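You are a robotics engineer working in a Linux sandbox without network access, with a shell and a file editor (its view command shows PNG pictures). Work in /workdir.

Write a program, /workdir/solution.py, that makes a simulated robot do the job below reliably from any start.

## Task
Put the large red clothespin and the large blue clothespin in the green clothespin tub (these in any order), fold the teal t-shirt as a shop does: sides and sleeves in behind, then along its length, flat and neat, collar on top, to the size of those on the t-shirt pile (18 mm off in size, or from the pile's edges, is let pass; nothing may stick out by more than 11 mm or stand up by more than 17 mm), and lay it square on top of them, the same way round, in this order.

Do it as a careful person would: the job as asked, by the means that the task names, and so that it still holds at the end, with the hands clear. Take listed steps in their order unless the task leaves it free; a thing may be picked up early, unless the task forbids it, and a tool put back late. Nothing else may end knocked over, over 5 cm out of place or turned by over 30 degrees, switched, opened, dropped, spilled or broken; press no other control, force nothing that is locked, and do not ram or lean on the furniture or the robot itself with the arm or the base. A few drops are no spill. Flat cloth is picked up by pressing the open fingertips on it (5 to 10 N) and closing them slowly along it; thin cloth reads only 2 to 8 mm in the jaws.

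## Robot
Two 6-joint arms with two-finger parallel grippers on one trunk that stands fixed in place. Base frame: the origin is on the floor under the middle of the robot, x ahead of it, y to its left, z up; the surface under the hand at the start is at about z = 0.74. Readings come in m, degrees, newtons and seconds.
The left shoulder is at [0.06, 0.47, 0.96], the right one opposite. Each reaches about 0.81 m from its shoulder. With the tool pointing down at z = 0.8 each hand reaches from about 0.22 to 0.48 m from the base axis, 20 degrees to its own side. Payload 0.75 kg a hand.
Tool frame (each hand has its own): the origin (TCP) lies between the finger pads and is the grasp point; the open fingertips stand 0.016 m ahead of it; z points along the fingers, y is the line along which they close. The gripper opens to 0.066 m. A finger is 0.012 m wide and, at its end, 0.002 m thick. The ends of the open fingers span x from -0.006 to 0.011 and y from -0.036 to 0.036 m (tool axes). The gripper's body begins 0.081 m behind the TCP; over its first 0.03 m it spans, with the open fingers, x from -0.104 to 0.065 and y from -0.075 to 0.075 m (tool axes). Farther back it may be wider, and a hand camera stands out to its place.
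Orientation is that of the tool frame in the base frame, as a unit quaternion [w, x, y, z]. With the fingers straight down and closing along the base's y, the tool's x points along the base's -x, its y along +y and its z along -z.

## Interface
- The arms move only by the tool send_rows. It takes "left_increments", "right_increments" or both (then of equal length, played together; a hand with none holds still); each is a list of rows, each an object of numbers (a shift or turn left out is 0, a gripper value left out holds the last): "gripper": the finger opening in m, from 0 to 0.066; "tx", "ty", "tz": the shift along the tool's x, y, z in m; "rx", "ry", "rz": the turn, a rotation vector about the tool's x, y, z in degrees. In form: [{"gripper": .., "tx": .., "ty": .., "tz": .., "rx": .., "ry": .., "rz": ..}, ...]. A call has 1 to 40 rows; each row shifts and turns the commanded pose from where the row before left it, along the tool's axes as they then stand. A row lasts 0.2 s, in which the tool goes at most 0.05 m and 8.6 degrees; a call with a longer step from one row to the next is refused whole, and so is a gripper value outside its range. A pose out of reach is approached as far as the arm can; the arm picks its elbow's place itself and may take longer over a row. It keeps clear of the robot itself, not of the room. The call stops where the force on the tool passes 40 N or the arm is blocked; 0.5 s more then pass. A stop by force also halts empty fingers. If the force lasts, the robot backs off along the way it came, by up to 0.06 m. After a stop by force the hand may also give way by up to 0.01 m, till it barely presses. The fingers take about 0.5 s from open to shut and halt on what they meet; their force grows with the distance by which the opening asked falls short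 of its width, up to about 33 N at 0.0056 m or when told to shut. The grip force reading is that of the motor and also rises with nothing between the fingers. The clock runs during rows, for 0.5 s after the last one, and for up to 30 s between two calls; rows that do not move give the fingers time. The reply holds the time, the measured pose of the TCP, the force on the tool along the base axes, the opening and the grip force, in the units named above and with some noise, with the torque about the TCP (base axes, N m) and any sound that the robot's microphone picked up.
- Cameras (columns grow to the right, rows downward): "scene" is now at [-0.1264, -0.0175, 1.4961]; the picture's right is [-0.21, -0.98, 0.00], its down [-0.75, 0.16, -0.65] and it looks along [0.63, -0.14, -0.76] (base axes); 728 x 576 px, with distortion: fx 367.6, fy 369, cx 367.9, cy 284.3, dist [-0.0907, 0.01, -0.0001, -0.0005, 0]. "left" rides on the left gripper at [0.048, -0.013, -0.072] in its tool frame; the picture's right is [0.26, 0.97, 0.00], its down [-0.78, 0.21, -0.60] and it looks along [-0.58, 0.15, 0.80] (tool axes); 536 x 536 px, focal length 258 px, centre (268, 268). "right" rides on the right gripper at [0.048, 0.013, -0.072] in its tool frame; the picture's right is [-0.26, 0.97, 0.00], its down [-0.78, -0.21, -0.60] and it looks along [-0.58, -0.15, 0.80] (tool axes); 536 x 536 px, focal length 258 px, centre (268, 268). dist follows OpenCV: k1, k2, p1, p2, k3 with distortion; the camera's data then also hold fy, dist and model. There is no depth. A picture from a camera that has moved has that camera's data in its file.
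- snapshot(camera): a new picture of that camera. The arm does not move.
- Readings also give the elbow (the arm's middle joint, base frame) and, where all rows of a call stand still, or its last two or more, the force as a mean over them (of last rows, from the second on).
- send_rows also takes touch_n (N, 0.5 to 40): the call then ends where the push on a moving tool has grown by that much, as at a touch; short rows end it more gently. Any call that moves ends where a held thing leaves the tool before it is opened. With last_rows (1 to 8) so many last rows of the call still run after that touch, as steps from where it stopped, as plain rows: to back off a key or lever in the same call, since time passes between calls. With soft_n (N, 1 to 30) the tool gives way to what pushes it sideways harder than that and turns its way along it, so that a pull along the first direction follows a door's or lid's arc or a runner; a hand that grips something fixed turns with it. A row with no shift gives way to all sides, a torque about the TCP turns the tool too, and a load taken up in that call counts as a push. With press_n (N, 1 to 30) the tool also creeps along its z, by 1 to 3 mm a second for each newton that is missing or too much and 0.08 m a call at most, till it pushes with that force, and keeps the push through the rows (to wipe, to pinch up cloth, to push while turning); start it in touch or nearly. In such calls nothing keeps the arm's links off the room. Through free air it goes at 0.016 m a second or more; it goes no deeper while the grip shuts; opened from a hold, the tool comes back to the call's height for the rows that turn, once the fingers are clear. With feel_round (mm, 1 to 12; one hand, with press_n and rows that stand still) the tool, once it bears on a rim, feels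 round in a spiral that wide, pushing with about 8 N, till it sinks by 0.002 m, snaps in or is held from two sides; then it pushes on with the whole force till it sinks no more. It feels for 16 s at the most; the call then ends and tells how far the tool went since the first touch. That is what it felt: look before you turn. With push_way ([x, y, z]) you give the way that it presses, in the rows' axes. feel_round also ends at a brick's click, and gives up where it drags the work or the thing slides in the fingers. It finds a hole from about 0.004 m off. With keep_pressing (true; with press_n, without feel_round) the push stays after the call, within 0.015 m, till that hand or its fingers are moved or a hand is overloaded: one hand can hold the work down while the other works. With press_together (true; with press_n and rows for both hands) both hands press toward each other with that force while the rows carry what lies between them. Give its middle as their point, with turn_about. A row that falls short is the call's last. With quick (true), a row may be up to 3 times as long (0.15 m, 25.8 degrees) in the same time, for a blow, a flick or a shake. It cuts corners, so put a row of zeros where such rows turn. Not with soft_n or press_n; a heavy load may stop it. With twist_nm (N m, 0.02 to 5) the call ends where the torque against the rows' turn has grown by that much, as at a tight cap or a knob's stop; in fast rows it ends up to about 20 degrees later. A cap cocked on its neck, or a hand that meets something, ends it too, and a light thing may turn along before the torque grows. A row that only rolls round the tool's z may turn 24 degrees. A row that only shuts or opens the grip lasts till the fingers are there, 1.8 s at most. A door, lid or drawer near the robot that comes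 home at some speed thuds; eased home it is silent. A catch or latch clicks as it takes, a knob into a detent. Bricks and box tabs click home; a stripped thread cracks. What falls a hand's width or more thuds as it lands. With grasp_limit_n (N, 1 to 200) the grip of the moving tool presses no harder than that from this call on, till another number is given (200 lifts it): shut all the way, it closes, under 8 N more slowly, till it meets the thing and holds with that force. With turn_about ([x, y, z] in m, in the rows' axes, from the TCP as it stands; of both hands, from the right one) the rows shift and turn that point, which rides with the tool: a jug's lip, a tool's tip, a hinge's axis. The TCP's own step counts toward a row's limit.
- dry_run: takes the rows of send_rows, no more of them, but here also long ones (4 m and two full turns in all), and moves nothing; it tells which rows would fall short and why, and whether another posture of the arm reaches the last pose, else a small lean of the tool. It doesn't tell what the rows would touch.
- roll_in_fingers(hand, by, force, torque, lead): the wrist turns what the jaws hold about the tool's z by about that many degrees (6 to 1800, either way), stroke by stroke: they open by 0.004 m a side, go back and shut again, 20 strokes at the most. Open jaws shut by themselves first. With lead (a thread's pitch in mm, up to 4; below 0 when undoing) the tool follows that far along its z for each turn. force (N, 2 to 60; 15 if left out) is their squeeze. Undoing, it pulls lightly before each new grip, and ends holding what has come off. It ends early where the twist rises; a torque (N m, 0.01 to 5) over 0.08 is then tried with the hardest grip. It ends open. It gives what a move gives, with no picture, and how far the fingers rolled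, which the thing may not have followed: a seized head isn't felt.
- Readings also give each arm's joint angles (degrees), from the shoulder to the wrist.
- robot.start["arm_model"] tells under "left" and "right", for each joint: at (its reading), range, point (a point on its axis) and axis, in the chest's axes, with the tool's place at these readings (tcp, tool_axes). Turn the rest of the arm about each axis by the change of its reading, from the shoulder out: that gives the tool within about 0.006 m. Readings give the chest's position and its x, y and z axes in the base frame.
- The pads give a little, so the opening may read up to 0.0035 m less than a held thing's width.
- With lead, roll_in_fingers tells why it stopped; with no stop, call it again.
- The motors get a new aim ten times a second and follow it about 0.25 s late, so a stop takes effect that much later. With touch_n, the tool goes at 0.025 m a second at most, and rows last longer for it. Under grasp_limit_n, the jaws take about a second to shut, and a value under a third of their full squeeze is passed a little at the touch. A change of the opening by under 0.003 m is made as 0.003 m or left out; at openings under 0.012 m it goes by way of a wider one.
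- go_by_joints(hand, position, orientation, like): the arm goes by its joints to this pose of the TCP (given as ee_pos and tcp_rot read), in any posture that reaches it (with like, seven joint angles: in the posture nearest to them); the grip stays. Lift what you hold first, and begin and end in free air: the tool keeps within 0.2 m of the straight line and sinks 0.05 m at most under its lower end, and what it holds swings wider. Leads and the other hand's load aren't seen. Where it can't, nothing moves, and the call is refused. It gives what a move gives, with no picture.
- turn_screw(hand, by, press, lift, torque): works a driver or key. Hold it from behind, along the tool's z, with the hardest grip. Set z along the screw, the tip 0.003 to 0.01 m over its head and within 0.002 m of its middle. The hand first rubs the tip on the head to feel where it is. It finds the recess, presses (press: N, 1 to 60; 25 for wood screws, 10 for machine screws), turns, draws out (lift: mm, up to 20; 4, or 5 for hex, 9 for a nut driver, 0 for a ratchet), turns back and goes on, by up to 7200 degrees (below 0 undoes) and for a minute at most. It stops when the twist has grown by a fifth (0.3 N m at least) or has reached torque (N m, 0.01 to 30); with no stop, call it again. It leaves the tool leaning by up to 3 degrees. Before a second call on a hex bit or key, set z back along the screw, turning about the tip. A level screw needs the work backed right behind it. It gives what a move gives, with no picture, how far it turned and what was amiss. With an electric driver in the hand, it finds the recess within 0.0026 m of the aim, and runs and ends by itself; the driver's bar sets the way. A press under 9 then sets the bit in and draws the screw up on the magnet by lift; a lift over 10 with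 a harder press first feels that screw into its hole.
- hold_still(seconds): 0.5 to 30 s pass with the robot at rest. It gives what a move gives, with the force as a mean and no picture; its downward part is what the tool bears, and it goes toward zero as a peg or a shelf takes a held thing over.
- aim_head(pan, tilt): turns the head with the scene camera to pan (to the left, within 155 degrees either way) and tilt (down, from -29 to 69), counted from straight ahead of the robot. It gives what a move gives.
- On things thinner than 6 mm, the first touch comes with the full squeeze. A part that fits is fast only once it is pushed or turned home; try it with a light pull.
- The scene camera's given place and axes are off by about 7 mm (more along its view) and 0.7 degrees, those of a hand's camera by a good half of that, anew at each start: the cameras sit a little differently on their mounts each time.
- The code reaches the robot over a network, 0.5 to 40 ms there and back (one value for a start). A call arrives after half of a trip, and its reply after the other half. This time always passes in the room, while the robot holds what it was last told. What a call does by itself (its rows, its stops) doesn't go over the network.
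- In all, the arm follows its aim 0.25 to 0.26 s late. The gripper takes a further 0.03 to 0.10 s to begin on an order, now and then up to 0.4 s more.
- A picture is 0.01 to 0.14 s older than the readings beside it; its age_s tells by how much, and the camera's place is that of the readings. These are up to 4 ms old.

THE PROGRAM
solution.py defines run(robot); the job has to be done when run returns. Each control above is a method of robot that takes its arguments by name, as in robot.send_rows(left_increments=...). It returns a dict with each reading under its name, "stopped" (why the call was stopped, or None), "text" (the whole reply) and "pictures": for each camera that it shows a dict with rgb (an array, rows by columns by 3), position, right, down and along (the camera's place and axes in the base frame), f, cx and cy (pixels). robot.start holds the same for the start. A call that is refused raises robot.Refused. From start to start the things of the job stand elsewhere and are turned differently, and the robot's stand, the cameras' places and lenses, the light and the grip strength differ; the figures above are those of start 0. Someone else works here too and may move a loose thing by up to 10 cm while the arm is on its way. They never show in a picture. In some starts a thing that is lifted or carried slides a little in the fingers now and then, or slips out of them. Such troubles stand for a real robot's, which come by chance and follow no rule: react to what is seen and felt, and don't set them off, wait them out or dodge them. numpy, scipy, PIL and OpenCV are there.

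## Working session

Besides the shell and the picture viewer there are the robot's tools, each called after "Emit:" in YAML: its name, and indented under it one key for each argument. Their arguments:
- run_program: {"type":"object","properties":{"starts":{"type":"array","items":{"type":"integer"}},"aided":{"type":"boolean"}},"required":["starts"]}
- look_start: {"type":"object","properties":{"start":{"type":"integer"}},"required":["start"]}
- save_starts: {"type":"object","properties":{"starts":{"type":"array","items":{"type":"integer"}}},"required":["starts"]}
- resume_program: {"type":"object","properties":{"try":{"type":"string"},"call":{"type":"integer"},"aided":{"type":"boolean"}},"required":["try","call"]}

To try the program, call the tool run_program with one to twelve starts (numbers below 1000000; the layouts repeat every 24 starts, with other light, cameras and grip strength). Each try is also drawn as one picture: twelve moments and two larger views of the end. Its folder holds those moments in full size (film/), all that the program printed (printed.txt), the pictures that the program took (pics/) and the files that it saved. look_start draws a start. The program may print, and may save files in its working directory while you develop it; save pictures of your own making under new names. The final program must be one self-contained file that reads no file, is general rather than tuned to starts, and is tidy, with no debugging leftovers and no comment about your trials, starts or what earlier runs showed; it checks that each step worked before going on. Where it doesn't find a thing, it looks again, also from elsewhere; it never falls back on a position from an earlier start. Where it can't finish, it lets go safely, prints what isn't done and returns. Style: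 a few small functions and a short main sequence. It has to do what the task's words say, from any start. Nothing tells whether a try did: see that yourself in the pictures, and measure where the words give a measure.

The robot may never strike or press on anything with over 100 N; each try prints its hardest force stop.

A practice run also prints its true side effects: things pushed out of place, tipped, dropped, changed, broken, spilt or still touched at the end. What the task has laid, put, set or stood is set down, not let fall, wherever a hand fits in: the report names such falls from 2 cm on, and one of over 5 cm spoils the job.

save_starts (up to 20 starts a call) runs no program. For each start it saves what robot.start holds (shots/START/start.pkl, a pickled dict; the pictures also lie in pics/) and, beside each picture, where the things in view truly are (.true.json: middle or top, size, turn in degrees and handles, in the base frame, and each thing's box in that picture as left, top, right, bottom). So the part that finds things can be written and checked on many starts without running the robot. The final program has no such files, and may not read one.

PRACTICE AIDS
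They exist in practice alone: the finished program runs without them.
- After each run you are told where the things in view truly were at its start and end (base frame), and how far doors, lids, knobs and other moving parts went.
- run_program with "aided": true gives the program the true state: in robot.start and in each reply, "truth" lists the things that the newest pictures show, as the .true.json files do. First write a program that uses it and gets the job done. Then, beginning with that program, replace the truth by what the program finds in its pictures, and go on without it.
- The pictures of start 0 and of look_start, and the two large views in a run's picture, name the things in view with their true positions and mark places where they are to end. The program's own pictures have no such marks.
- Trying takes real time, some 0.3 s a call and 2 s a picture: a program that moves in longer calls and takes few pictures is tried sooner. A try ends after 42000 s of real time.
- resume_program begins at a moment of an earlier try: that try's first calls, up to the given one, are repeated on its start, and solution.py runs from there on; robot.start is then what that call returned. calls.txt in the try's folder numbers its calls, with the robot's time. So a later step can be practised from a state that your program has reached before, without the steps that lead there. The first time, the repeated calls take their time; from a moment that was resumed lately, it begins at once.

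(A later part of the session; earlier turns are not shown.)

```bash
cd /workdir; cat src/a_geometry.py src/b_sight.py
```

```text
"""Puts the clothespins in their tub, then spreads the t-shirt, folds it and lays it on the pile.

A pose is [x, y, z, yaw, lean along x, lean along y], in m and degrees; with no lean the fingers point down.
A shirt's frame has its origin in the middle of the hem, u toward the collar and v across.
"""
import re
from contextlib import suppress

import cv2
import numpy as np
from scipy.spatial import cKDTree
from scipy.spatial.transform import Rotation as Rot

TABLE, PILE_TOP = 0.74, 0.781
BODY_WIDTH, SHIRT_LENGTH = 0.345, 0.485
PILE_LENGTH, PILE_WIDTH = 0.244, 0.215
# The shirt with its sides folded in: its width and direction, and how far apart and open the hands take it.
STRIP_WIDTH, STRIP_ANGLE, GRIP_SPAN, BITE = 0.197, -80, 0.1, 0.06
FAR_FOLD = 0.091
HANDS = ('left', 'right')
SIDE = {'left': 1, 'right': -1}
OTHER = {'left': 'right', 'right': 'left'}
SHOULDER = {h: np.array([0.06, 0.47 * s, 0.96]) for h, s in SIDE.items()}
DOWN = Rot.from_matrix(np.diag([-1.0, 1.0, -1.0]))
UP = np.array([0.0, 0.0, 1.0])
FINGERTIPS, GRIPPER_CORNER = np.array([0.002, 0.0, 0.016]), np.array([-0.104, 0.0, -0.081])
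# Lowest hue, highest hue and least saturation.
COLOURS = {'red': (-15, 12, 0.3), 'orange': (14, 27, 0.42), 'green': (110, 155, 0.33),
           'teal': (162, 203, 0.22), 'blue': (212, 240, 0.33)}
# Length, width, foot and top of the rigid things, by their colour.
THINGS = {'red': (0.084, 0.018, 0.745, 0.753), 'blue': (0.084, 0.018, 0.745, 0.753),
          'green': (0.124, 0.094, 0.744, 0.778)}
CELL = 0.002
GRID = np.stack(np.meshgrid(np.arange(0.1, 1.0, CELL), np.arange(-1.0, 0.75, CELL), [0.0], indexing='ij'), -1)[:, :, 0]


class Miss(Exception):
    """A step did not work."""


def need(condition, what):
    if not condition:
        raise Miss(what)


# ---------------------------------------------------------------- geometry

def unit(angle):
    return np.array([np.cos(np.radians(angle)), np.sin(np.radians(angle)), 0.0])


def heading(vector):
    return np.degrees(np.arctan2(vector[1], vector[0]))


def near_angle(angle, to, period=180.0):
    return to + (angle - to + period / 2) % period - period / 2


def at(point, z):
    return np.array([point[0], point[1], z], float)


def apart(p, q):
    return np.hypot(p[0] - q[0], p[1] - q[1])


def radial(hand, point):
    return heading(at(point, 0) - SHOULDER[hand])


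def rot(pose):
    return Rot.from_rotvec([pose[5], -pose[4], 0], degrees=True) * Rot.from_euler('z', pose[3], degrees=True) * DOWN


def pose_at(point, yaw, lean=0.0, toward=0.0):
    return np.array([*point, yaw, *(lean * unit(toward))[:2]], float)


def pose_from(hand, point, turn):
    z = turn.apply(UP)
    pose = pose_at(point, 0, np.degrees(np.arccos(np.clip(-z[2], -1, 1))), heading(z))
    pose[3] = near_angle(-np.degrees((rot(pose).inv() * turn).as_rotvec()[2]), radial(hand, point), 360)
    return pose


def shifted(pose, by):
    return pose + np.array([*by, 0, 0, 0])


def tips(pose):
    return pose[:3] + rot(pose).apply(FINGERTIPS)


def tips_over(pose, point):
    return shifted(pose, at(point, 0) - at(tips(pose), 0))


def landed(pose, opening, z):
    """The pose at the height at which its lowest fingertip is at z."""
    corners = rot(pose).apply([[x, y * opening / 2, 0.016] for x in (-0.006, 0.011) for y in (-1, 1)])
    return shifted(pose, UP * (z - corners[:, 2].min() - pose[2]))


def strain(hand, pose):
    """Above zero where the wrist is out of reach or the upper arm would lie too low."""
    wrist = pose[:3] - rot(pose).apply(UP * 0.2) - SHOULDER[hand]
    far = np.linalg.norm(wrist)
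    upper_arm = np.arcsin(wrist[2] / far) + np.arccos(min((far ** 2 + 0.0035) / (0.6116 * far), 1))
    return max(far - 0.588, (np.radians(11) - upper_arm) * 0.05)


def moved(hand, pose, by=(0, 0, 0), toward=None):
    """The shifted pose, leaning as much more as its reach takes."""
    pose = shifted(pose, by)
    degree = pose_at([0, 0, 0], 0, 1, radial(hand, pose) if toward is None else toward)
    while strain(hand, pose) > max(0, strain(hand, pose + degree)):
        pose = pose + degree
    return pose


def reach(hand, point, yaw=None, lean=0.0, toward=None):
    toward = radial(hand, point) if toward is None else toward
    return moved(hand, pose_at(point, radial(hand, point) if yaw is None else yaw, lean, toward), toward=toward)


def pair(middle, span, angle, z, yaws=None, lean=0):
    """Both hands on a level line that points from the right one to the left one at this angle."""
    return {h: reach(h, at(at(middle, 0) + unit(angle) * s * span / 2, z), yaws and yaws[h], lean)
            for h, s in SIDE.items()}


def straddling(hand, point, angle, out, pitch, cost):
    """The fingertips on a point, closing along angle and leaning out and back, as nearly as the wrist allows."""
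    give = np.stack(np.meshgrid(np.arange(-30, 73, 3), np.arange(-39, 55, 3), np.arange(-20, 21, 5)), -1).reshape(-1, 3)
    tries = give[np.argsort(np.linalg.norm(give * cost, axis=1))] + [out, pitch, angle]
    yaw = -90 * SIDE[hand]
    for some in np.split(tries, [30, 600]):
        turns = Rot.from_euler('xyz', some * [-SIDE[hand], -1, 1], degrees=True) * rot(pose_at(point, yaw))
        wrist = point - turns.apply(UP * 0.216) - SHOULDER[hand]
        far, way = np.linalg.norm(wrist, axis=1), np.arctan2(wrist[:, 1], wrist[:, 0])
        slope = np.arcsin(wrist[:, 2] / far) - np.arccos(np.minimum((far ** 2 - 0.0035) / (0.6 * far), 1))
        forearm = Rot.from_euler('ZY', np.c_[way, -np.pi / 2 - slope]) * DOWN
        roll, bend, twist = (forearm.inv() * turns).as_euler('ZYZ', degrees=True).T
        fits = (far < 0.588) & (turns.apply(UP)[:, 2] < -0.1) & (abs(roll) < 105)
        fits &= (bend * np.cos(np.radians(roll)) > 12) | (bend > 42)
        fits &= abs(near_angle(-twist, angle + yaw - np.degrees(way), 360)) < 166
        for i in np.flatnonzero(fits):
            pose = pose_from(hand, point - turns[i].apply(FINGERTIPS), turns[i])
            if strain(hand, pose) <= 0:
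                return pose
    return straddling(hand, point - unit(radial(hand, point)) * 0.004, angle, out, pitch, cost)


# ---------------------------------------------------------------- pictures

def white_of(rgb):
    least = rgb.min(2)
    return np.median(rgb[least >= np.percentile(least, 95)], axis=0).astype(np.float32)


def project(pic, points):
    rays = np.asarray(points, float) - pic['position']
    depth = np.maximum(rays @ pic['along'], 1e-3)
    x, y = rays @ pic['right'] / depth, rays @ pic['down'] / depth
    k1, k2, p1, p2, k3 = pic.get('dist', np.zeros(5))
    r2 = np.minimum(x * x + y * y, 4.0)
    gain = 1 + r2 * (k1 + r2 * (k2 + r2 * k3))
    x, y = x * gain + 2 * p1 * x * y + p2 * (r2 + 2 * x * x), y * gain + 2 * p2 * x * y + p1 * (r2 + 2 * y * y)
    return np.stack([pic['cx'] + pic['f'] * x, pic['cy'] + pic.get('fy', pic['f']) * y], -1)


def view_of(pic, points):
    """The white-balanced colours that the picture shows at a grid of points."""
    pixels = project(pic, points).astype(np.float32)
    return cv2.remap(pic['rgb'].astype(np.float32) / pic['white'], pixels[..., 0], pixels[..., 1], cv2.INTER_LINEAR)


def square(half, step):
    steps = np.arange(-half, half + 1) * step
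    return np.stack(np.meshgrid(steps, steps, [0.0], indexing='ij'), -1)[:, :, 0]


def signs(pic, points, colour):
    """1 where the points have this colour, -1 where they show the bare table and 0 where something else is seen."""
    low, high, least = COLOURS[colour]
    hue, sat, val = cv2.split(cv2.cvtColor(cv2.GaussianBlur(view_of(pic, points), (0, 0), 0.8), cv2.COLOR_RGB2HSV))
    coloured = ((hue - low) % 360 < high - low) & (sat > least) & (val > 0.08)
    return np.where(coloured, 1, -1 * ((val > 0.3) & (sat <= least))).astype(np.float32)


def table_edges(pic):
    """The x of the table's front edge and the y of its left edge."""
    view = view_of(pic, GRID + UP * TABLE)
    white = (view.min(2) > 0.6) & (view.min(2) > 0.8 * view.max(2))
    front = np.argmax(white[:, abs(GRID[0, :, 1] + 0.1) < 0.4].mean(1) > 0.3)
    left = np.flatnonzero(white[front + 10:front + 200].mean(0) > 0.3).max(initial=0)
    return GRID[front, 0, 0], GRID[0, left, 1]


def footprint(pic, colour, points):
    """The signs of a rigid thing's colour, with its gaps filled and its height taken out."""
    _, width, *heights = THINGS[colour]
    brush = cv2.getStructuringElement(cv2.MORPH_ELLIPSE, (2 * int(width / 4 / CELL) + 1,) * 2)
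    layers = [signs(pic, points + UP * z, colour) for z in heights]
    return np.minimum(*(np.where(cv2.morphologyEx(layer.clip(0), cv2.MORPH_CLOSE, brush), 1, layer) for layer in layers))


def beyond(cells, colour, yaw):
    """How far the cells lie outside a rigid thing that stands in their middle."""
    length, width = THINGS[colour][:2]
    return np.maximum(abs(cells @ unit(yaw)) - length / 2, abs(cells @ unit(yaw + 90)) - width / 2)


def locate(pic, colour, points, least=0.4):
    """Middle and yaw of the rigid thing of this colour, or None: a rectangle is fitted to what is seen of it."""
    seen = footprint(pic, colour, points)

    def fit(yaw):
        out = beyond(square(45, CELL), colour, yaw)
        inside, around = (np.float32(band / band.sum()) for band in (abs(out + 0.006) < 0.006, abs(out - 0.006) < 0.006))
        score = cv2.filter2D(seen, -1, inside - around) * (cv2.filter2D(seen.clip(0), -1, inside) > 0.15)
        return score.max() / 2, yaw, score.argmax()

    rough = max(map(fit, range(-90, 90, 12)))[1]
    score, yaw, cell = max(map(fit, range(rough - 8, rough + 9, 2)))
    return (points.reshape(-1, 3)[cell], yaw) if score > least else None


def in_tub(pic, tub, colour):
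    cells = square(50, CELL)
    return (signs(pic, at(tub[0], 0.756) + cells, colour)[beyond(cells, 'green', tub[1]) < -0.004] > 0).sum() > 50


def offset(scene, close, point, colour):
    """How far from its place in the scene picture a hand's camera finds what lies round this point."""
    wide, narrow = signs(scene, point + square(65, 0.001), colour), signs(close, point + square(40, 0.001), colour)
    weight = np.exp(-(square(40, 1) ** 2).sum(2) / 1250).astype(np.float32)
    score = cv2.matchTemplate(cv2.GaussianBlur(wide, (0, 0), 2), narrow * weight, cv2.TM_CCORR)
    score /= (abs(narrow) * weight).sum() + 1
    best = (score - 1e-4 * (square(25, 1) ** 2).sum(2)).argmax()
    return -square(25, 0.001).reshape(-1, 3)[best] * (score.flat[best] > 0.7)


def mount_error(pic, pose, opening):
    """How far a hand's camera sits from its given place, told from where it sees the open fingertips."""
    rgb = cv2.GaussianBlur(pic['rgb'].astype(np.float32), (0, 0), 1.0) / white_of(pic['rgb'])
    dark = ((rgb.max(2) < 0.36) & (np.ptp(rgb, axis=2) < 0.06)).astype(np.uint8)
    labels = cv2.connectedComponents(cv2.morphologyEx(dark, cv2.MORPH_OPEN, np.ones((3, 3))))[1]
    rows, columns = np.nonzero(np.isin(labels, labels[400][labels[400] > 0]))
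    if not len(rows):
        return np.zeros(3)
    terms, shifts = [], []
    for side in (-1, 1):
        end = pose[:3] + rot(pose).apply([0.0066, side * (opening / 2 + 0.0011), 0.016])
        pixel = project(pic, end)
        score = np.where(np.hypot(columns - pixel[0], rows - pixel[1]) < 35, -rows - side * 0.6 * columns, -1e4)
        apex = score > score.max() - 1.5
        terms += [[-pic['f'], 0, pixel[0] - pic['cx']], [0, -pic['f'], pixel[1] - pic['cy']]]
        shifts += list(([columns[apex].mean(), rows[apex].mean()] - pixel) * ((end - pic['position']) @ pic['along']))
    error, misfit = np.linalg.lstsq(terms, shifts, rcond=None)[:2]
    return error if misfit[0] < 0.16 else np.zeros(3)


def tips_aside(pic, middle, angle, opening):
    """How far along this angle from their given middle a camera sees the two dark stalks of open fingertips."""
    cells = square(60, 0.001)[38:103]
    light = np.minimum(view_of(pic, middle + cells[..., :1] * UP + cells[..., 1:2] * unit(angle)).max(2), 0.4)
    stalks = (np.minimum(light[:, :-10], light[:, 10:]) - light[:, 5:-5]).clip(0).sum(0, keepdims=True)
    stalks, gap = cv2.GaussianBlur(stalks, (0, 0), 2)[0], round(opening * 1000) + 2
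    score = stalks[:-gap] + stalks[gap:]
    return (score.argmax() - (len(score) - 1) / 2) / 1000


# ---------------------------------------------------------------- the shirt's outline

def cloth(pic, z=TABLE + 0.004, colour='teal', points=GRID):
    """The outline of the largest cloth of this colour, taken to lie at this height."""
    mask = (signs(pic, points + UP * z, colour) > 0).astype(np.uint8)
    line = max(cv2.findContours(mask, cv2.RETR_EXTERNAL, cv2.CHAIN_APPROX_NONE)[0], key=cv2.contourArea, default=[])
    need(len(line) > 100, f'the {colour} t-shirt is not seen')
    return points[line[:, 0, 1], line[:, 0, 0]]


def box(outline):
    """Middle and yaw of the rectangle round a folded shirt whose collar points away from the robot."""
    middle, _, angle = cv2.minAreaRect(outline[:, :2].astype(np.float32))
    return at(middle, 0), near_angle(angle, 0, 90)


def area(outline):
    return cv2.contourArea(outline[:, :2].astype(np.float32))


def tip(outline, angle, depth=0.01):
    along = outline @ unit(angle)
    return outline[along > along.max() - depth].mean(0)


def inward(point, outline, by):
    way = outline.mean(0) - point
    return point + way / np.linalg.norm(way, axis=-1, keepdims=True) * by


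def ends(outline, origin, angle, aside):
    """Where a line along this angle, so far to the left of the origin, enters and leaves the outline."""
    off = abs((outline - origin) @ unit(angle + 90) - aside)
    along = (outline[off < off.min() + 0.005] - origin) @ unit(angle)
    return along.min(), along.max()


def hem_angle(outline):
    """The direction from hem to collar and how badly the outline's end there fits an open hem."""
    tree = cKDTree(outline)
    shape = np.array([(0, v) for v in np.linspace(-1, 1, 11)] + [(u, v) for u in np.linspace(0.03, 0.15, 5) for v in (-1, 1)])

    def misfit(angle):
        u, v = unit(angle), unit(angle + 90)
        start = np.percentile(outline @ u, 5)
        across = outline[outline @ u < start + 0.1] @ v
        origin = u * start + v * (across.max() + across.min()) / 2
        return tree.query(origin + shape[:, :1] * u + shape[:, 1:] * v * 0.168)[0].mean()

    angle = min(range(-270, 90, 3), key=misfit)
    return angle, misfit(angle)


def side_line(outline, angle, side, low=0.04, high=0.19):
    """The hem end and the direction of the shirt's left (1) or right (-1) edge, as seen from the hem."""
    limits = angle - 9, angle + 9
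    for _ in range(3):
        u, v = outline @ unit(angle), outline @ unit(angle + 90)
        start = np.percentile(u, 6)
        band = (u > start + low) & (u < start + high)
        need(band.any(), 'the t-shirt has no straight edge')
        band &= side * (v - (v[band].max() + v[band].min()) / 2) > 0
        angle = np.clip(angle + np.degrees(np.polyfit(u[band], v[band], 1)[0]), *limits)
    return unit(angle) * np.percentile(outline @ unit(angle), 6) + unit(angle + 90) * np.median(outline[band] @ unit(angle + 90)), angle


def collar(outline, origin, angle):
    """The middle between the collar's two points, or None where they do not stand out."""
    u, v = (outline - origin) @ unit(angle), (outline - origin) @ unit(angle + 90)
    sides = [outline[(s * v > 0.025) & (s * v < 0.085) & (u > SHIRT_LENGTH - 0.03)] for s in (1, -1)]
    if not all(map(len, sides)):
        return None
    a, b = (tip(side, angle, 0.003) for side in sides)
    middle = (a + b) / 2
    notch = (middle - origin) @ unit(angle) - ends(outline, origin, angle, (middle - origin) @ unit(angle + 90))[1]
    return middle if 0.085 < apart(a, b) < 0.13 and notch > 0.005 and abs((a - b) @ unit(angle)) < 0.025 else None


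def front_rib(pic, neck, angle):
    """How much darker than the chest the arc is on which the collar's rib lies on the front."""
    arc = np.radians(np.linspace(-55, 55, 23))[:, None]
    radii = np.r_[np.linspace(-0.013, -0.003, 6), np.linspace(0.004, 0.018, 6)]

    def contrast(depth, aside):
        u, v = -(depth + radii) * np.cos(arc), aside + (0.064 + radii) * np.sin(arc)
        grey = view_of(pic, at(neck, TABLE + 0.005) + u[..., None] * unit(angle) + v[..., None] * unit(angle + 90))[..., 1]
        return np.median(1 - grey[:, :6].mean(1) / grey[:, 6:].mean(1))

    return max(contrast(depth, aside) for depth in np.arange(0.066, 0.086, 0.003) for aside in (-0.005, 0, 0.005))
```

```bash
cd /workdir; cat src/c_arms.py
```

```text
# ---------------------------------------------------------------- the arms

def leg(poses, opening=None, step=0.045, rows=1):
    """A straight move of hands to their poses; hands that are only named stay where they are."""
    return poses if isinstance(poses, dict) else dict.fromkeys(poses), opening, step, rows


def rows_needed(start, goal, step):
    way = np.linspace(start, goal, 5)
    turn = 4 * max(np.degrees((rot(a).inv() * rot(b)).magnitude()) for a, b in zip(way, way[1:]))
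    return int(np.ceil(max(np.linalg.norm((goal - start)[:3]) / step, turn / 8)))


def row(start, goal):
    back = rot(start).inv()
    numbers = *back.apply((goal - start)[:3]), *(back * rot(goal)).as_rotvec(degrees=True)
    return dict(zip(('tx', 'ty', 'tz', 'rx', 'ry', 'rz'), map(float, numbers)))


class Arms:
    """The robot, with the poses that it was last told and what is known of its cameras' errors."""

    def __init__(self, robot):
        self.robot, self.reading, self.errors = robot, robot.start, []
        self.aim = {h: self.pose(h) for h in HANDS}
        pictures = robot.start['pictures']
        self.white = {camera: white_of(pic['rgb']) for camera, pic in pictures.items()}
        self.mount = {h: mount_error(pictures[h], self.pose(h), self.width(h)) for h in HANDS}

    def pose(self, hand):
        turn = Rot.from_quat(np.roll(self.reading[hand + '_tcp_rot'], -1))
        return pose_from(hand, self.reading[hand + '_ee_pos'], turn)

    def width(self, hand):
        return min(self.reading[hand + '_grip_width'], 0.066)

    def holds(self, hand):
        return 0.0008 < self.width(hand) < 0.02

    def look(self, camera='scene'):
        pic = {**self.robot.snapshot(camera=camera)['pictures'][camera], 'camera': camera, 'white': self.white[camera]}
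        if camera == 'scene':
            error = np.median(self.errors[-7:] or [np.zeros(3)], axis=0)
        else:
            error = self.mount[camera] @ [pic['right'], pic['down'], pic['along']]
        return {**pic, 'error': error, 'position': pic['position'] + error}

    def learn(self, pic, off):
        """Notes that a hand found a thing so far from where the picture showed it."""
        if pic['camera'] == 'scene' and np.linalg.norm(off) < 0.035:
            self.errors.append(pic['error'] + off)

    def play(self, *legs):
        """Plays the legs one after the other; a leg that is out of reach is followed as far as it goes."""
        rows = {h: [] for h in HANDS if any(h in poses for poses, *_ in legs)}
        widths, ends_at = {h: self.width(h) for h in rows}, [0]
        for poses, opening, step, count in legs:
            goals = {h: self.aim[h] if poses.get(h) is None else poses[h] for h in rows}
            count = max(count, *(rows_needed(self.aim[h], goals[h], step) for h in rows))
            for h in rows:
                way = np.linspace(self.aim[h], goals[h], count + 1)
                rows[h] += map(row, way, way[1:])
                if h in poses and opening is not None and abs(opening - widths[h]) > 0.001:
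                    for one, width in zip(rows[h][-count:], np.linspace(widths[h], opening, count + 1)[1:]):
                        one['gripper'] = widths[h] = float(width)
            self.aim.update(goals)
            ends_at.append(ends_at[-1] + count)
        for first in range(0, ends_at[-1], 40):
            try:
                self.reading = self.robot.send_rows(**{h + '_increments': rows[h][first:first + 40] for h in rows})
            except self.robot.Refused as refusal:
                self.reading = {**self.reading, 'stopped': f'refused: {refusal}'}
            short = re.search(r'out of reach.*?row (\d+)', self.reading['text'])
            if short or self.reading['stopped']:
                self.aim.update({h: self.pose(h) for h in rows})
                need(not self.reading['stopped'], self.reading['stopped'])
                played = np.searchsorted(ends_at, first + int(short[1]))
                return self.play(leg(list(legs[played - 1][0]), legs[played - 1][1]), *legs[played:])


def raised(poses, by):
    return {h: moved(h, pose, UP * by) for h, pose in poses.items()}


def park(arms, hands=HANDS):
    arms.play(leg(raised({h: arms.aim[h] for h in hands}, 0.07)),
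              leg({h: pose_at([0.33, 0.5 * SIDE[h], 1.0], 0) for h in hands}))


def let_go(arms, opening=0.035, hands=HANDS):
    arms.play(leg({h: shifted(arms.aim[h], UP * 0.003) for h in hands}, opening, rows=2))
    park(arms, hands)


def dangle(arms, hand, *way):
    """Leads the cloth that hangs from one hand through these points."""
    yaw = near_angle(arms.aim[hand][3], -40 * SIDE[hand], 360)
    arms.play(*(leg({hand: reach(hand, point, yaw, 20)}, rows=2) for point in way))


def lower_in_heap(arms, hand):
    y = 0.14 + 0.04 * SIDE[hand]
    dangle(arms, hand, [0.44, 0.05, 1.0], [0.45, y, 1.25], [0.45, y, 1.25], [0.45, y, 0.8])


def put_down(arms):
    """After a miss: lowers whatever is still held, lets go and clears the view."""
    holding = [h for h in HANDS if arms.holds(h)]
    with suppress(Miss):
        if len(holding) == 1 and arms.aim[holding[0]][2] > 0.87:
            let_go(arms, hands=[OTHER[holding[0]]])
            lower_in_heap(arms, holding[0])
        if holding:
            arms.play(leg({h: moved(h, arms.aim[h], UP * min(0, 0.765 - arms.aim[h][2])) for h in holding}, step=0.02))
    with suppress(Miss):
        let_go(arms)


def attempt(arms, tries, step, *args):
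    for tries_left in reversed(range(tries)):
        try:
            return step(arms, *args)
        except Miss:
            put_down(arms)
            if not tries_left:
                raise


# ---------------------------------------------------------------- clothespins and tub

def find(arms, colour, site):
    """A picture that shows a rigid thing, and its place; the hands' cameras help where the head's does not see it."""
    for camera in ('scene', *HANDS):
        if camera in HANDS:
            arms.play(leg({camera: reach(camera, [0.42, 0.22 * SIDE[camera], 1.05], 0)}))
        pic = arms.look(camera)
        if camera in HANDS:
            park(arms, [camera])
        place = locate(pic, colour, GRID[:, GRID[0, :, 1] < site.left])
        if place:
            return pic, place
    raise Miss(f'nothing {colour} is seen')


def take(arms, pose, lift, thinnest):
    poses = {'left': shifted(pose, at(arms.aim['left'] - arms.pose('left'), 0) * 0.5)}
    arms.play(leg(raised(poses, 0.03)), leg(poses, step=0.015), leg(['left'], 0.0), leg(raised(poses, lift), step=0.03))
    need(thinnest < arms.width('left') < 0.022, 'the grip is empty')


def take_pin(arms, site, colour):
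    """Comes down on a clothespin, looking at it again from two heights, and lifts it."""
    def on_pin(middle, yaw):
        return reach('left', at(middle, 0.757), near_angle(yaw, radial('left', middle)))

    pic, seen = find(arms, colour, site)
    pin = seen
    for height in (0.09, 0.035):
        poses = {'left': on_pin(*pin)}
        arms.play(leg(raised(poses, 0.09), 0.045), leg(raised(poses, height)))
        pin = locate(arms.look('left'), colour, pin[0] + square(90, CELL))
        need(pin, f'the {colour} clothespin is not where it was seen')
    arms.learn(pic, pin[0] - seen[0])
    take(arms, on_pin(*pin), 0.075, 0.01)


def over_tub(arms, site, tub, pose_for, opening=None):
    """Brings the left hand over the tub and follows it if it has been moved meanwhile."""
    arms.play(leg(raised({'left': pose_for(*tub)}, 0.07), opening))
    for _ in range(4):
        before, tub = tub, locate(arms.look(), 'green', tub[0] + square(100, CELL), 0.3)
        if tub is None:
            arms.play(leg({'left': reach('left', [0.32, site.left - 0.08, 0.85])}))
            tub = find(arms, 'green', site)[1]
        arms.play(leg(raised({'left': pose_for(*tub)}, 0.07)))
        if apart(before[0], tub[0]) < 0.025 and abs(near_angle(before[1] - tub[1], 0)) < 15:
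            return tub
    raise Miss('the tub is not where it was seen')


def stow_pin(arms, site, colour, aside):
    def in_lane(middle, yaw):
        yaw = near_angle(yaw, radial('left', middle))
        pose = reach('left', at(middle + unit(yaw + 90) * aside, 0.759), yaw)
        return moved('left', pose, at(pose[4:], 0) * 0.0002)

    pic, tub = find(arms, 'green', site)
    if in_tub(pic, tub, colour):
        return
    take_pin(arms, site, colour)
    tub = over_tub(arms, site, tub, in_lane)
    need(arms.holds('left'), f'the {colour} clothespin slipped out')
    poses = {'left': shifted(in_lane(*tub), at(arms.aim['left'] - arms.pose('left'), 0) * 0.5)}
    arms.play(leg(raised(poses, 0.06)), leg(poses, step=0.02), leg(['left'], rows=3), leg(['left'], 0.025, rows=2),
              leg(raised(poses, 0.09)))
    need(in_tub(arms.look('left'), tub, colour), f'the {colour} clothespin is not in the tub')
    park(arms, ['left'])


def carry_tub(arms, site, goal):
    """Carries the tub by its nearer long wall, just clear of the table."""
    def on_wall(middle, yaw):
        way = radial('left', (middle + goal) / 2)
        wall = middle - unit(near_angle(yaw + 90, way)) * 0.046
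        pose = moved('left', reach('left', at(wall, 0.777), near_angle(yaw, way)), goal - middle)
        return shifted(pose, middle - goal)

    tub = over_tub(arms, site, find(arms, 'green', site)[1], on_wall, 0.035)
    take(arms, on_wall(*tub), 0.015, 0.0008)
    poses = {'left': shifted(on_wall(*tub), goal - tub[0])}
    arms.play(leg(raised(poses, 0.015), step=0.03), leg(poses))
    let_go(arms, hands=['left'])
    need(apart(find(arms, 'green', site)[1][0], goal) < 0.035, 'the tub is not where it should be')
```

```bash
cd /workdir; cat src/d_shirt.py
```

```text
# ---------------------------------------------------------------- pinching cloth

def on_cloth(hand, point, yaw=None):
    """The fingertips on a point of the table, leaning if they can so that both touch it."""
    way = radial(hand, point)
    if yaw is not None and abs(near_angle(yaw, way) - way) < 40:
        way = near_angle(yaw, way)
    pose = reach(hand, point + UP * (TABLE + 0.012), yaw, toward=way)
    return shifted(pose, point + UP * TABLE - tips(pose))


def sunk(poses, opening, depth):
    """The poses with their lower fingertips this far below what they stand on."""
    return {h: landed(pose, opening, tips(pose)[2] - depth) for h, pose in poses.items()}


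def pressed(poses, opening, depth, slant):
    """Sunk poses that allow for the arm: it is stiffer near its shoulder, and pressing makes the fingertips creep away from it."""
    def press(hand, pose):
        down = depth * min(1, apart(pose, SHOULDER[hand]) / 0.46) ** 1.5
        return landed(shifted(pose, -unit(radial(hand, pose)) * slant * down), opening, tips(pose)[2] - down)

    return {h: press(h, pose) for h, pose in poses.items()}


def hover(arms, poses, opening):
    """Holds the open hands just over the cloth and corrects their poses for what the arms lag."""
    low = sunk(poses, opening, 0)
    arms.play(leg(raised(low, 0.075), opening), leg(raised(low, 0.027)))
    return {h: shifted(pose, (arms.aim[h] - arms.pose(h))[:3] * [0.6, 0.6, 0.8]) for h, pose in poses.items()}


def nip(arms, poses, opening, least, slant=0.0):
    """Presses the open fingertips on the cloth and closes them slowly along it, harder where they catch too little."""
    hands = list(poses)
    for depth in (0.012, 0.018, 0.025):
        arms.play(leg(sunk(poses, opening, -0.015), opening), leg(sunk(poses, opening, -0.003)),
                  leg(pressed(poses, opening, depth - 0.003, slant), step=0.016),
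                  leg(pressed(poses, 0.014, depth + 0.003, slant), 0.014, rows=3), leg(pressed(poses, 0, depth, slant), 0.0))
        poses = {h: pose for h, pose in poses.items() if arms.width(h) < least}
        if not poses or depth > 0.02:
            break
        opening = min(opening + 0.007, 0.066)
        arms.play(leg(sunk(poses, 0, 0), 0.03, rows=2), leg(sunk(poses, opening, -0.03), opening))
    need(all(map(arms.holds, hands)), 'the fingers caught no cloth')


def within_reach(hand, point, scene):
    """The point, or else the nearest one on the cloth's edge that the hand can reach."""
    outline = cloth(scene, TABLE + 0.004 + point[2]) + UP * point[2]
    points = np.vstack([point, inward(outline, outline, 0.012)])
    points = points[(apart(points.T, SHOULDER[hand]) < 0.715) & (points[:, 0] > 0.275)]
    need(len(points), 'the t-shirt is out of reach')
    return points[apart(points.T, point).argmin()]


def pinch(arms, scene, points, yaws=None, least=0.0015):
    """Takes the cloth at these points, which each hand looks for again from close by."""
    points = {h: within_reach(h, point, scene) for h, point in points.items()}
    need(len(points) == 1 or apart(*points.values()) > 0.16 and points['left'][1] > points['right'][1] - 0.18, 'the hands would meet')
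    poses = hover(arms, {h: on_cloth(h, point, yaws and yaws[h]) for h, point in points.items()}, 0.042)
    for hand, point in points.items():
        off = offset(scene, arms.look(hand), point + UP * (TABLE + 0.006), 'teal')
        arms.learn(scene, off)
        poses[hand] = shifted(poses[hand], off)
    nip(arms, poses, 0.042, least)
    return {h: at(tips(pose), 0) for h, pose in poses.items()}


def carry(arms, *legs):
    arms.play(*legs)
    need(all(map(arms.holds, HANDS)), 'the t-shirt slipped out')


# ---------------------------------------------------------------- laying the shirt out

def lay_toward(arms, site):
    """Lifts the shirt between both hands and lays it down toward the robot."""
    left, right = (at(tips(arms.aim[h]), 0) for h in HANDS)
    span, angle, yaws = apart(left, right), near_angle(heading(left - right), 90, 360), {h: arms.aim[h][3] for h in HANDS}

    def hold(point, z, part=1.0, lean=0):
        turn = (92 - angle) * part
        return leg(pair(point, span, angle + turn, z, {h: yaws[h] + turn / 2 for h in HANDS}, lean), step=0.04)

    carry(arms, hold((left + right) / 2, 0.9, 0.1), hold([0.48, site.y + 0.06], 1.15, 0.55, 20),
          hold([0.68, site.y], 1.2, lean=20), leg(HANDS, rows=2),
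          *(hold([site.near + x, site.y], z) for x, z in ((0.36, 1.1), (0.18, 0.91), (0.04, 0.79), (0, 0.768))))
    let_go(arms)


def take_trailing(arms, holder, angle):
    """Draws the shirt out with one hand and takes the tip that trails with the other."""
    way = ((0.44, 0.05, 1.0), (0.42, -0.07, 1.28), (0.42, -0.07, 1.28), (0.4, 0.17, 1.07), (0.38, 0.38, 0.86))
    dangle(arms, holder, *([x, y * SIDE[holder], z] for x, y, z in way))
    scene = arms.look()
    outline = cloth(scene)
    pinch(arms, scene, {OTHER[holder]: inward(tip(outline, angle), outline, 0.012)})


def spread(arms, site, scene, outline):
    """Draws a heap out by a tip, takes the tip that trails and lays the shirt down between the two."""
    twice, site.handled = site.handled, True
    first = inward(tip(outline, 85), outline, 0.016)
    if apart(first, SHOULDER['left']) > 0.695:
        pinch(arms, scene, {'right': first})
        carry_on = reach('right', [0.45, 0.08, 0.775], arms.aim['right'][3])
        arms.play(leg(raised({'right': arms.aim['right']}, 0.05)), leg({'right': carry_on}, step=0.03))
        let_go(arms, hands=['right'])
        scene = arms.look()
        outline = cloth(scene)
        first = inward(tip(outline, 85), outline, 0.016)
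    pinch(arms, scene, {'left': first}, {'left': heading(first - outline.mean(0)) - 105})
    take_trailing(arms, 'left', -90 if twice else -50)
    if twice:
        arms.play(leg({'left': moved('left', arms.aim['left'], -UP * 0.09)}))
        let_go(arms, hands=['left'])
        take_trailing(arms, 'right', 90)
    lay_toward(arms, site)


def turn_over(arms, site, scene, outline):
    """Lays a shirt that is spread askew down anew, by its far tip and the end that lies farther from it."""
    far = tip(outline, 0)
    end = max(tip(outline, 90), tip(outline, -90), key=lambda point: apart(point, far))
    points = sorted((inward(point, outline, 0.012) for point in (far, end)), key=lambda point: -point[1])
    pinch(arms, scene, dict(zip(HANDS, points)))
    lay_toward(arms, site)


def lay_by_hem(arms, site, scene, outline, angle):
    """Lets the shirt hang from the hem's corners and lays it down away from the robot."""
    corners = [inward(tip(outline, angle + 180 + aside), outline, 0.008) for aside in (-45, 45)]
    points = pinch(arms, scene, dict(zip(HANDS, sorted(corners, key=lambda point: -point[1]))))
    span, end = apart(*points.values()), min(site.near + 0.39, 0.685)
    way = ((0.47, 1.0, 20), (0.32, 1.27, 35), (0.2, 1.27, 35), (0.2, 1.27, 35), (0.28, 1.16, 25),
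           (end - 0.17, 0.91, 20), (end - 0.04, 0.79, 20), (end, 0.765, 20))
    carry(arms, *(leg(pair([x, site.y * (0.7 - x) / 0.5], span, 90, z, lean=lean), rows=2) for x, z, lean in way))
    let_go(arms)


def lay_by_side(arms, site, scene, outline, angle, side):
    """Takes one side by hem and shoulder and lays it nearest to the robot, the collar to the right."""
    corner, angle = side_line(outline, angle, side)
    u, v = unit(angle), unit(angle + 90) * side
    neck = collar(outline, corner - v * BODY_WIDTH / 2, angle) if side > 0 else None
    aside = -0.022 if neck is None else (neck - corner) @ v + 0.15
    hem = corner - v * 0.016 + u * (ends(outline, corner, angle, -0.022 * side)[0] + 0.016)
    shoulder = corner + v * (aside - 0.005) + u * (ends(outline, corner, angle, aside * side)[1] - 0.014)
    while apart(hem, SHOULDER['left']) > 0.68 and apart(hem, corner) < 0.08:
        hem = hem + u * 0.003
    while shoulder[0] < site.near and apart(shoulder, corner) > 0.33:
        shoulder = shoulder - u * 0.003
    need(apart(hem, shoulder) > 0.25, 'the side of the t-shirt is not seen')
    pinch(arms, scene, {'left': hem, 'right': shoulder})
    lay_toward(arms, site)


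def fold_lines(outline, angle):
    """The frame of a shirt that lies crosswise, taken from its far edge, and its neck (or None)."""
    corner, angle = side_line(outline, angle, 1)
    origin = corner - unit(angle + 90) * BODY_WIDTH / 2
    return origin, angle, collar(outline, origin, angle)


def next_move(scene, outline, moves):
    """The step and its arguments that bring the shirt nearer to lying flat and crosswise, front up."""
    (angle, misfit), size = hem_angle(outline), area(outline)
    if misfit < 0.0105 and abs(angle + 90) < 30 and size > 0.11:
        origin, axis, neck = fold_lines(outline, angle)
        ready = size > 0.135 and neck is not None and abs((neck - origin) @ unit(axis + 90)) < 0.04
        return None if ready and front_rib(scene, neck, axis) > 0.048 else (lay_by_side, angle, 1)
    if misfit < 0.008 and abs(angle + 180) < 30 and np.ptp(outline @ unit(angle)) > 0.435:
        return lay_by_side, angle, -1
    if misfit < (0.011 if size > 0.085 else 0.008) and abs(near_angle(angle, 0)) < 60:
        return lay_by_hem, angle
    return (turn_over,) if moves and np.ptp(outline[:, 1]) > 0.42 else (spread,)


def lay_out(arms, site):
    moves = []
    while len(moves) < 18:
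        scene = arms.look()
        outline = cloth(scene)
        move = next_move(scene, outline, moves)
        if move is None:
            return scene
        step, *args = (spread,) if moves[-4:] == [move[0]] * 4 else move
        moves.append(step)
        try:
            attempt(arms, 1, step, site, scene, outline, *args)
        except Miss:
            moves.append(step)
    raise Miss('the t-shirt does not come to lie flat')


# ---------------------------------------------------------------- folding

def take_far_fold(arms, scene):
    """Lifts the shirt at hem and shoulder by the line on which its far side is to fold; returns that line's length."""
    outline = cloth(scene)
    origin, angle, neck = fold_lines(outline, hem_angle(outline)[0])
    u, v = unit(angle), unit(angle + 90)
    at_shoulder = FAR_FOLD + (neck - origin) @ v
    points = {'left': origin + v * FAR_FOLD + u * (ends(outline, origin, angle, FAR_FOLD)[0] + 0.014),
              'right': origin + v * at_shoulder + u * (ends(outline, origin, angle, at_shoulder)[1] - 0.017)}
    yaws = {'left': angle, 'right': angle + 180}
    points = pinch(arms, scene, points, yaws, 0.0033)
    span = apart(*points.values()) + 0.014
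    carry(arms, leg(pair(sum(points.values()) / 2 - v * 0.04, span, angle + 180, 0.9, yaws), step=0.035))
    return span


def far_fold_at(site, span, x, z, backs=(0, 0), step=0.03):
    """The held line so far beyond the strip's near edge and above the table."""
    u, v = unit(STRIP_ANGLE), unit(STRIP_ANGLE + 90)
    return leg({h: reach(h, at(site.strip, TABLE + z) + u * along + v * (x + FAR_FOLD - 0.19 - back), STRIP_ANGLE + 90 - 90 * SIDE[h])
                for h, along, back in zip(HANDS, (-0.228, span - 0.228), backs)}, step=step)


def lay_in_z(arms, site, span, wider):
    """Lets the shirt hang from its far fold and lays it down in a Z, so that both sides go in behind."""
    def hold(x, z, step, more=wider, backs=(0, 0.009)):
        return far_fold_at(site, span, x + more, z + more, backs, step)

    carry(arms, far_fold_at(site, span, 0.15, 0.2, step=0.04), hold(0.205, 0.413, 0.04, 0), leg(HANDS, rows=2),
          hold(0.115, 0.358, 0.027, 0), hold(0.035, 0.278, 0.027, 0), hold(-0.05, 0.198, 0.027), hold(-0.035, 0.168, 0.027),
          hold(0.074, 0.116, 0.022, backs=(0, 0)), hold(0.13, 0.066, 0.022, backs=(0, 0)),
          far_fold_at(site, span, 0.19 + 2 * wider, 0.028, step=0.022))


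def fold_sides(arms, site, scene):
    span, wider = take_far_fold(arms, scene), STRIP_WIDTH - 0.193
    for _ in range(4):
        lay_in_z(arms, site, span, wider)
        lack = STRIP_WIDTH - np.diff(edges(cloth(arms.look(), TABLE + 0.008), site.strip, STRIP_ANGLE, (-0.04, 0.04))).mean()
        if abs(lack) < 0.005:
            break
        wider += np.clip(0.8 * lack, -0.015, 0.015)
    let_go(arms, 0.022)


def edges(outline, origin, angle, stations):
    """How far to the left of a line the outline's right and left edges lie, at these distances along it."""
    return np.array([ends(outline, origin + unit(angle) * along, angle + 90, 0) for along in stations])


def strip_of(scene):
    """Outline, direction and cross-fold middle of the shirt with its sides folded in."""
    outline = cloth(scene, TABLE + 0.008)
    corners, angles = zip(*(side_line(outline, STRIP_ANGLE, side, 0.08, 0.36) for side in (1, -1)))
    origin, angle = np.mean(corners, 0), np.mean(angles)
    length = ((outline - origin) @ unit(angle)).max()
    need(length > SHIRT_LENGTH - 0.03 and np.ptp(outline @ unit(angle + 90)) < PILE_WIDTH + 0.03, 'the sides are not folded in')
    middle = origin + unit(angle) * (length / 2 + 0.006)
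    return outline, angle, middle + unit(angle + 90) * (edges(outline, middle, angle, (-0.04, 0.04)).mean() - 0.002)


def take_middle(arms, angle, middle):
    """Pinches all layers of the strip on its cross fold; the hands lean apart to come close, and line up by seeing each other."""
    u, v = unit(angle), unit(angle + 90)
    for span in np.arange(GRIP_SPAN, 0.14, 0.004):
        poses = {h: straddling(h, at(middle, TABLE) + v * s * span / 2, angle, 38, 0, (1, 5, 5)) for h, s in SIDE.items()}
        if sum(SIDE[h] * (pose[:3] + rot(pose).apply(GRIPPER_CORNER)) for h, pose in poses.items()) @ v > 0.008:
            break
    poses = hover(arms, poses, BITE)
    left, right = (tips_aside(arms.look(OTHER[h]), tips(arms.pose(h)), angle, BITE) for h in HANDS)
    ahead = np.clip((left - right) / 2, -0.018, 0.018) - 0.002
    nip(arms, {h: shifted(pose, -u * SIDE[h] * ahead / 2) for h, pose in poses.items()}, BITE, 0.0056, 0.65)


class Hang:
    """The strip as it hangs folded in half between the hands."""

    def __init__(self, arms, angle, middle):
        v = unit(angle + 90)
        self.asides = {h: (tips(arms.pose(h)) - middle) @ v for h in HANDS}
        self.outs = {h: -SIDE[h] * np.degrees(np.arcsin(rot(arms.aim[h]).apply(UP) @ v)) for h in HANDS}
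        self.roll, self.wider, self.skew = 22, 0.013, 0.0

    def at(self, point, z, angle, pitch=0, roll=1.0, part=1.0, step=0.03):
        u, v = unit(angle), unit(angle + 90)
        return leg({h: straddling(h, at(point, z) + v * self.asides[h] + (v * self.wider + u * self.skew) * s * part / 2, angle,
                                  self.outs[h] + roll * self.roll, pitch, (1, 1.2, 3)) for h, s in SIDE.items()}, step=step)

    def over(self, pile, along, height, pitch, roll=1.0, step=0.022):
        return self.at(pile[0] + unit(pile[1]) * (along - PILE_LENGTH / 2), PILE_TOP + height, pile[1], pitch, roll, step=step)


def lift_middle(arms, hang, angle, middle, pile):
    turn = pile[1] - angle
    carry(arms, hang.at(middle, 0.82, angle, roll=0, part=0.5, step=0.02),
          hang.at([0.37, middle[1] - 0.03], 0.99, angle + turn * 0.2, 8, 0.1), hang.at([0.41, 0.03], 1.055, angle + turn * 0.55, 15, 0.2),
          hang.at([0.47, -0.06], 1.06, angle + turn * 0.9, 28, 0.6))


def drape(arms, hang, pile):
    """Lets the hanging ends down behind the pile's far edge and draws the fold nearly to its near edge."""
    carry(arms, hang.over(pile, 0.278, 0.272, 38, step=0.035), leg(HANDS, rows=2), hang.over(pile, 0.278, 0.215, 36),
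          hang.over(pile, 0.23, 0.195, 32), hang.over(pile, 0.167, 0.15, 26), hang.over(pile, 0.1, 0.088, 19, 0.8),
          hang.over(pile, 0.055, 0.048, 15, 0.6), hang.over(pile, 0.03, 0.028, 14, 0.5, 0.015))


def lay_on_pile(arms, strip, pile):
    """Lifts the strip, which folds it in half, and draws it over the pile with the hem's half below."""
    _, angle, middle = strip
    take_middle(arms, angle, middle)
    hang, aim = Hang(arms, angle, middle), pile
    lift_middle(arms, hang, angle, middle, pile)
    for tries_left in (2, 1, 0):
        drape(arms, hang, aim)
        outline = cloth(arms.look(), PILE_TOP + 0.018)
        aside = edges(outline, *pile, (0.06, 0.085)).mean()
        if abs(aside) < 0.008 or not tries_left:
            break
        aim = aim[0] - unit(pile[1] + 90) * np.clip(0.7 * aside, -0.015, 0.015), pile[1]
        carry(arms, hang.over(aim, 0.1, 0.13, 20, 0.8, 0.04), hang.over(aim, 0.18, 0.21, 31, step=0.04))
    overhang = np.percentile((outline - pile[0]) @ unit(pile[1]), 92) - 0.114
    poses = hang.over(aim, 0.03 - np.clip(overhang, 0, 0.025), 0.023, 14, 0.5)[0]
    arms.play(leg({h: shifted(pose, at(arms.aim[h] - arms.pose(h), 0) * 0.8) for h, pose in poses.items()}, step=0.01))
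    leave_fold(arms)
    pat_flat(arms, *pile)
    check_edges(arms, *pile)


def leave_fold(arms):
    arms.play(leg(HANDS, 0.03, rows=3),
              leg({h: moved(h, arms.aim[h], UP * 0.007 - rot(arms.aim[h]).apply(UP) * 0.035) for h in HANDS}, step=0.014))
    park(arms)


def pat_flat(arms, middle, yaw):
    """Presses the fold and then the rest of the folded shirt down with the open fingertips."""
    spots = ((-0.095, -0.045, 0), (-0.095, 0.045, 0), (-0.075, 0, 0), (-0.05, -0.08, 90), (0.04, -0.085, 90),
             (0.04, 0.085, 90), (-0.05, 0.08, 90), (-0.04, 0, 0), (0.02, 0, 0))
    legs = []
    for u, v, turn in spots:
        pose = reach('right', at(middle + unit(yaw) * u + unit(yaw + 90) * v, 0.8), yaw + turn)
        above, down = ({'right': landed(pose, 0.066, PILE_TOP + height)} for height in (0.054, 0.002))
        legs += [leg(above, 0.066), leg(down, step=0.02), leg(['right']), leg(above)]
    arms.play(leg(raised(legs[0][0], 0.05)), *legs)
    park(arms, ['right'])


def check_edges(arms, middle, yaw):
    outline = cloth(arms.look(), PILE_TOP + 0.014) - middle
    out = np.array([np.percentile(outline @ unit(yaw + turn), 95) for turn in (0, 180, 90, -90)])
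    out -= np.repeat([PILE_LENGTH, PILE_WIDTH], 2) / 2
    need(abs(out).max() < 0.03, 'the t-shirt does not lie square on the pile')


# ---------------------------------------------------------------- the pile

def see_pile(arms):
    """The outline of the pile's top t-shirt."""
    arms.play(leg({'right': reach('right', [0.6, -0.6, 1.12], 0)}))
    scene = arms.look()
    for colour, z in (('orange', PILE_TOP - 0.01), ('teal', PILE_TOP + 0.012)):
        with suppress(Miss):
            outline = cloth(scene, z, colour, GRID[GRID[:, 0, 0] < 0.85][:, GRID[0, :, 1] < 0.05])
            if 0.036 < area(outline) < 0.06:
                return outline
    raise Miss('the t-shirt pile is not seen')


def push_pile(arms, pile, goal, lean, lag):
    """Pushes the pile's side with both fingertips, along the arc that ends at the goal."""
    (centre, yaw), turn = pile, goal[1] - pile[1]
    chord = (goal[0] - centre) / np.sinc(turn / 360)
    along, across = chord @ unit(yaw + turn / 2), chord @ unit(yaw + turn / 2 + 90)
    side = np.copysign(1, across)
    lever = np.clip((0.008 * np.radians(turn) - side * PILE_WIDTH / 2 * along) / (side * max(abs(across), 0.01)), -0.06, 0.06)

    def at_side(part, gap, height=0.002):
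        now, mean = yaw + turn * part, yaw + turn * part / 2
        point = centre + (unit(mean) * along + unit(mean + 90) * across) * part * np.sinc(part * turn / 360)
        point = point + unit(now) * lever - unit(now + 90) * side * (PILE_WIDTH / 2 + gap)
        pose = moved('right', pose_at(at(point, 0.76), now + 90 * side, lean, now + 90 * side), toward=now)
        opening = min(0.066, 0.007 / (1e-6 + abs(rot(pose).apply([0, 1, 0])[2])))
        pose = landed(tips_over(pose, point), opening, TABLE + 0.002)
        return leg({'right': moved('right', pose, UP * (height - 0.002))}, opening, 0.02 if height < 0.01 else 0.045)

    arms.play(at_side(0, 0.043, 0.12), at_side(0, 0.043), *(at_side(part, 0.012 - (0.012 + lag) * part) for part in np.linspace(0, 1, 8)),
              at_side(1, 0.037), at_side(1, 0.037, 0.12))


def move_pile(arms, site, goal):
    """The pile goes square to the side that is pushed, so a long way is made of two arcs."""
    for _ in range(5):
        (middle, yaw), stage = site.pile, goal
        way = goal[0] - middle
        if abs(way @ unit(yaw + 90)) < 0.02:
            break
        if np.linalg.norm(way) > 0.19:
            turned = np.clip(2 * near_angle(heading(way) - 90, 0) - (yaw + goal[1]) / 2, -33, 33)
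            stage = middle + unit((yaw + turned) / 2 + 90) * way[1] * 0.55, turned
        push_pile(arms, site.pile, stage, *((22, 0.011) if site.covered else (15, 0.003)))
        site.pile = box(see_pile(arms))


def put_pile_back(arms, site):
    if site.pile_home:
        move_pile(arms, site, site.pile_home)
        park(arms, ['right'])
        need(apart(site.pile[0], site.pile_home[0]) < 0.045, 'the pile is not where it stood')


def pull_off(arms, site):
    """Takes a badly laid t-shirt off the pile again."""
    scene = arms.look()
    outline = cloth(scene)
    point = inward(tip(outline, 90), outline, 0.012)
    if apart(point, site.pile[0]) < 0.21:
        point = site.pile[0] + unit(site.pile[1] + 90) * 0.085 + UP * 0.05
    pinch(arms, scene, {'left': point})
    arms.play(leg(raised({'left': arms.aim['left']}, 0.09)))
    lower_in_heap(arms, 'left')
    let_go(arms)
    site.pile, site.covered = box(see_pile(arms)), False


def fold_onto_pile(arms, site):
    """Folds the shirt and lays it on the pile, which is brought within reach of both hands for that."""
    if site.covered:
        attempt(arms, 3, pull_off, site)
    put_pile_back(arms, site)
    fold_sides(arms, site, lay_out(arms, site))
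    strip = strip_of(arms.look())
    site.pile = box(see_pile(arms))
    site.pile_home = site.pile_home or site.pile
    move_pile(arms, site, (at([max(0.408, site.near + 0.115), strip[0][:, 1].min() - 0.108], 0), 17))
    site.covered = True
    lay_on_pile(arms, strip, site.pile)


# ---------------------------------------------------------------- the job

class Site:
    """Where on the table the work is done, and what has become of the shirt, the pile and the tub so far."""

    def __init__(self, arms):
        front, self.left = table_edges(arms.look())
        self.near = max(0.285, front + 0.028)
        self.strip = at([max(0.405, front + 0.165), min(0.14, self.left - 0.26)], 0)
        self.y = np.clip(see_pile(arms)[:, 1].max() + 0.29, 0, 0.06)
        self.handled = self.covered = False
        self.pile = self.pile_home = self.tub_home = None
        park(arms, ['right'])


def stow_pins(arms, site):
    attempt(arms, 4, stow_pin, site, 'red', -0.014)
    attempt(arms, 4, stow_pin, site, 'blue', 0.014)


def clear_room(arms, site):
    site.tub_home = site.tub_home or find(arms, 'green', site)[1]
    aside = min(0.43, site.left - 0.08)
    carry_tub(arms, site, at([0.83 - 0.4 * aside, aside], 0))


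def put_tub_back(arms, site):
    if site.tub_home:
        carry_tub(arms, site, site.tub_home[0])


def done(arms, what, tries, step, *args):
    """Whether a part of the job worked; if it did not, the hands have let go and that is printed."""
    try:
        return attempt(arms, tries, step, *args) or True
    except Miss as trouble:
        print(f'Not done: {what} ({trouble})')


def run(robot):
    arms = Arms(robot)
    robot.aim_head(pan=0, tilt=46)
    park(arms)
    site = done(arms, 'any of the job', 2, Site)
    if site and done(arms, 'the clothespins and the t-shirt', 1, stow_pins, site):
        if done(arms, 'the t-shirt', 3, clear_room, site):
            done(arms, 'the t-shirt', 3, fold_onto_pile, site)
        done(arms, 'putting the pile back', 2, put_pile_back, site)
        done(arms, 'putting the tub back', 3, put_tub_back, site)
```

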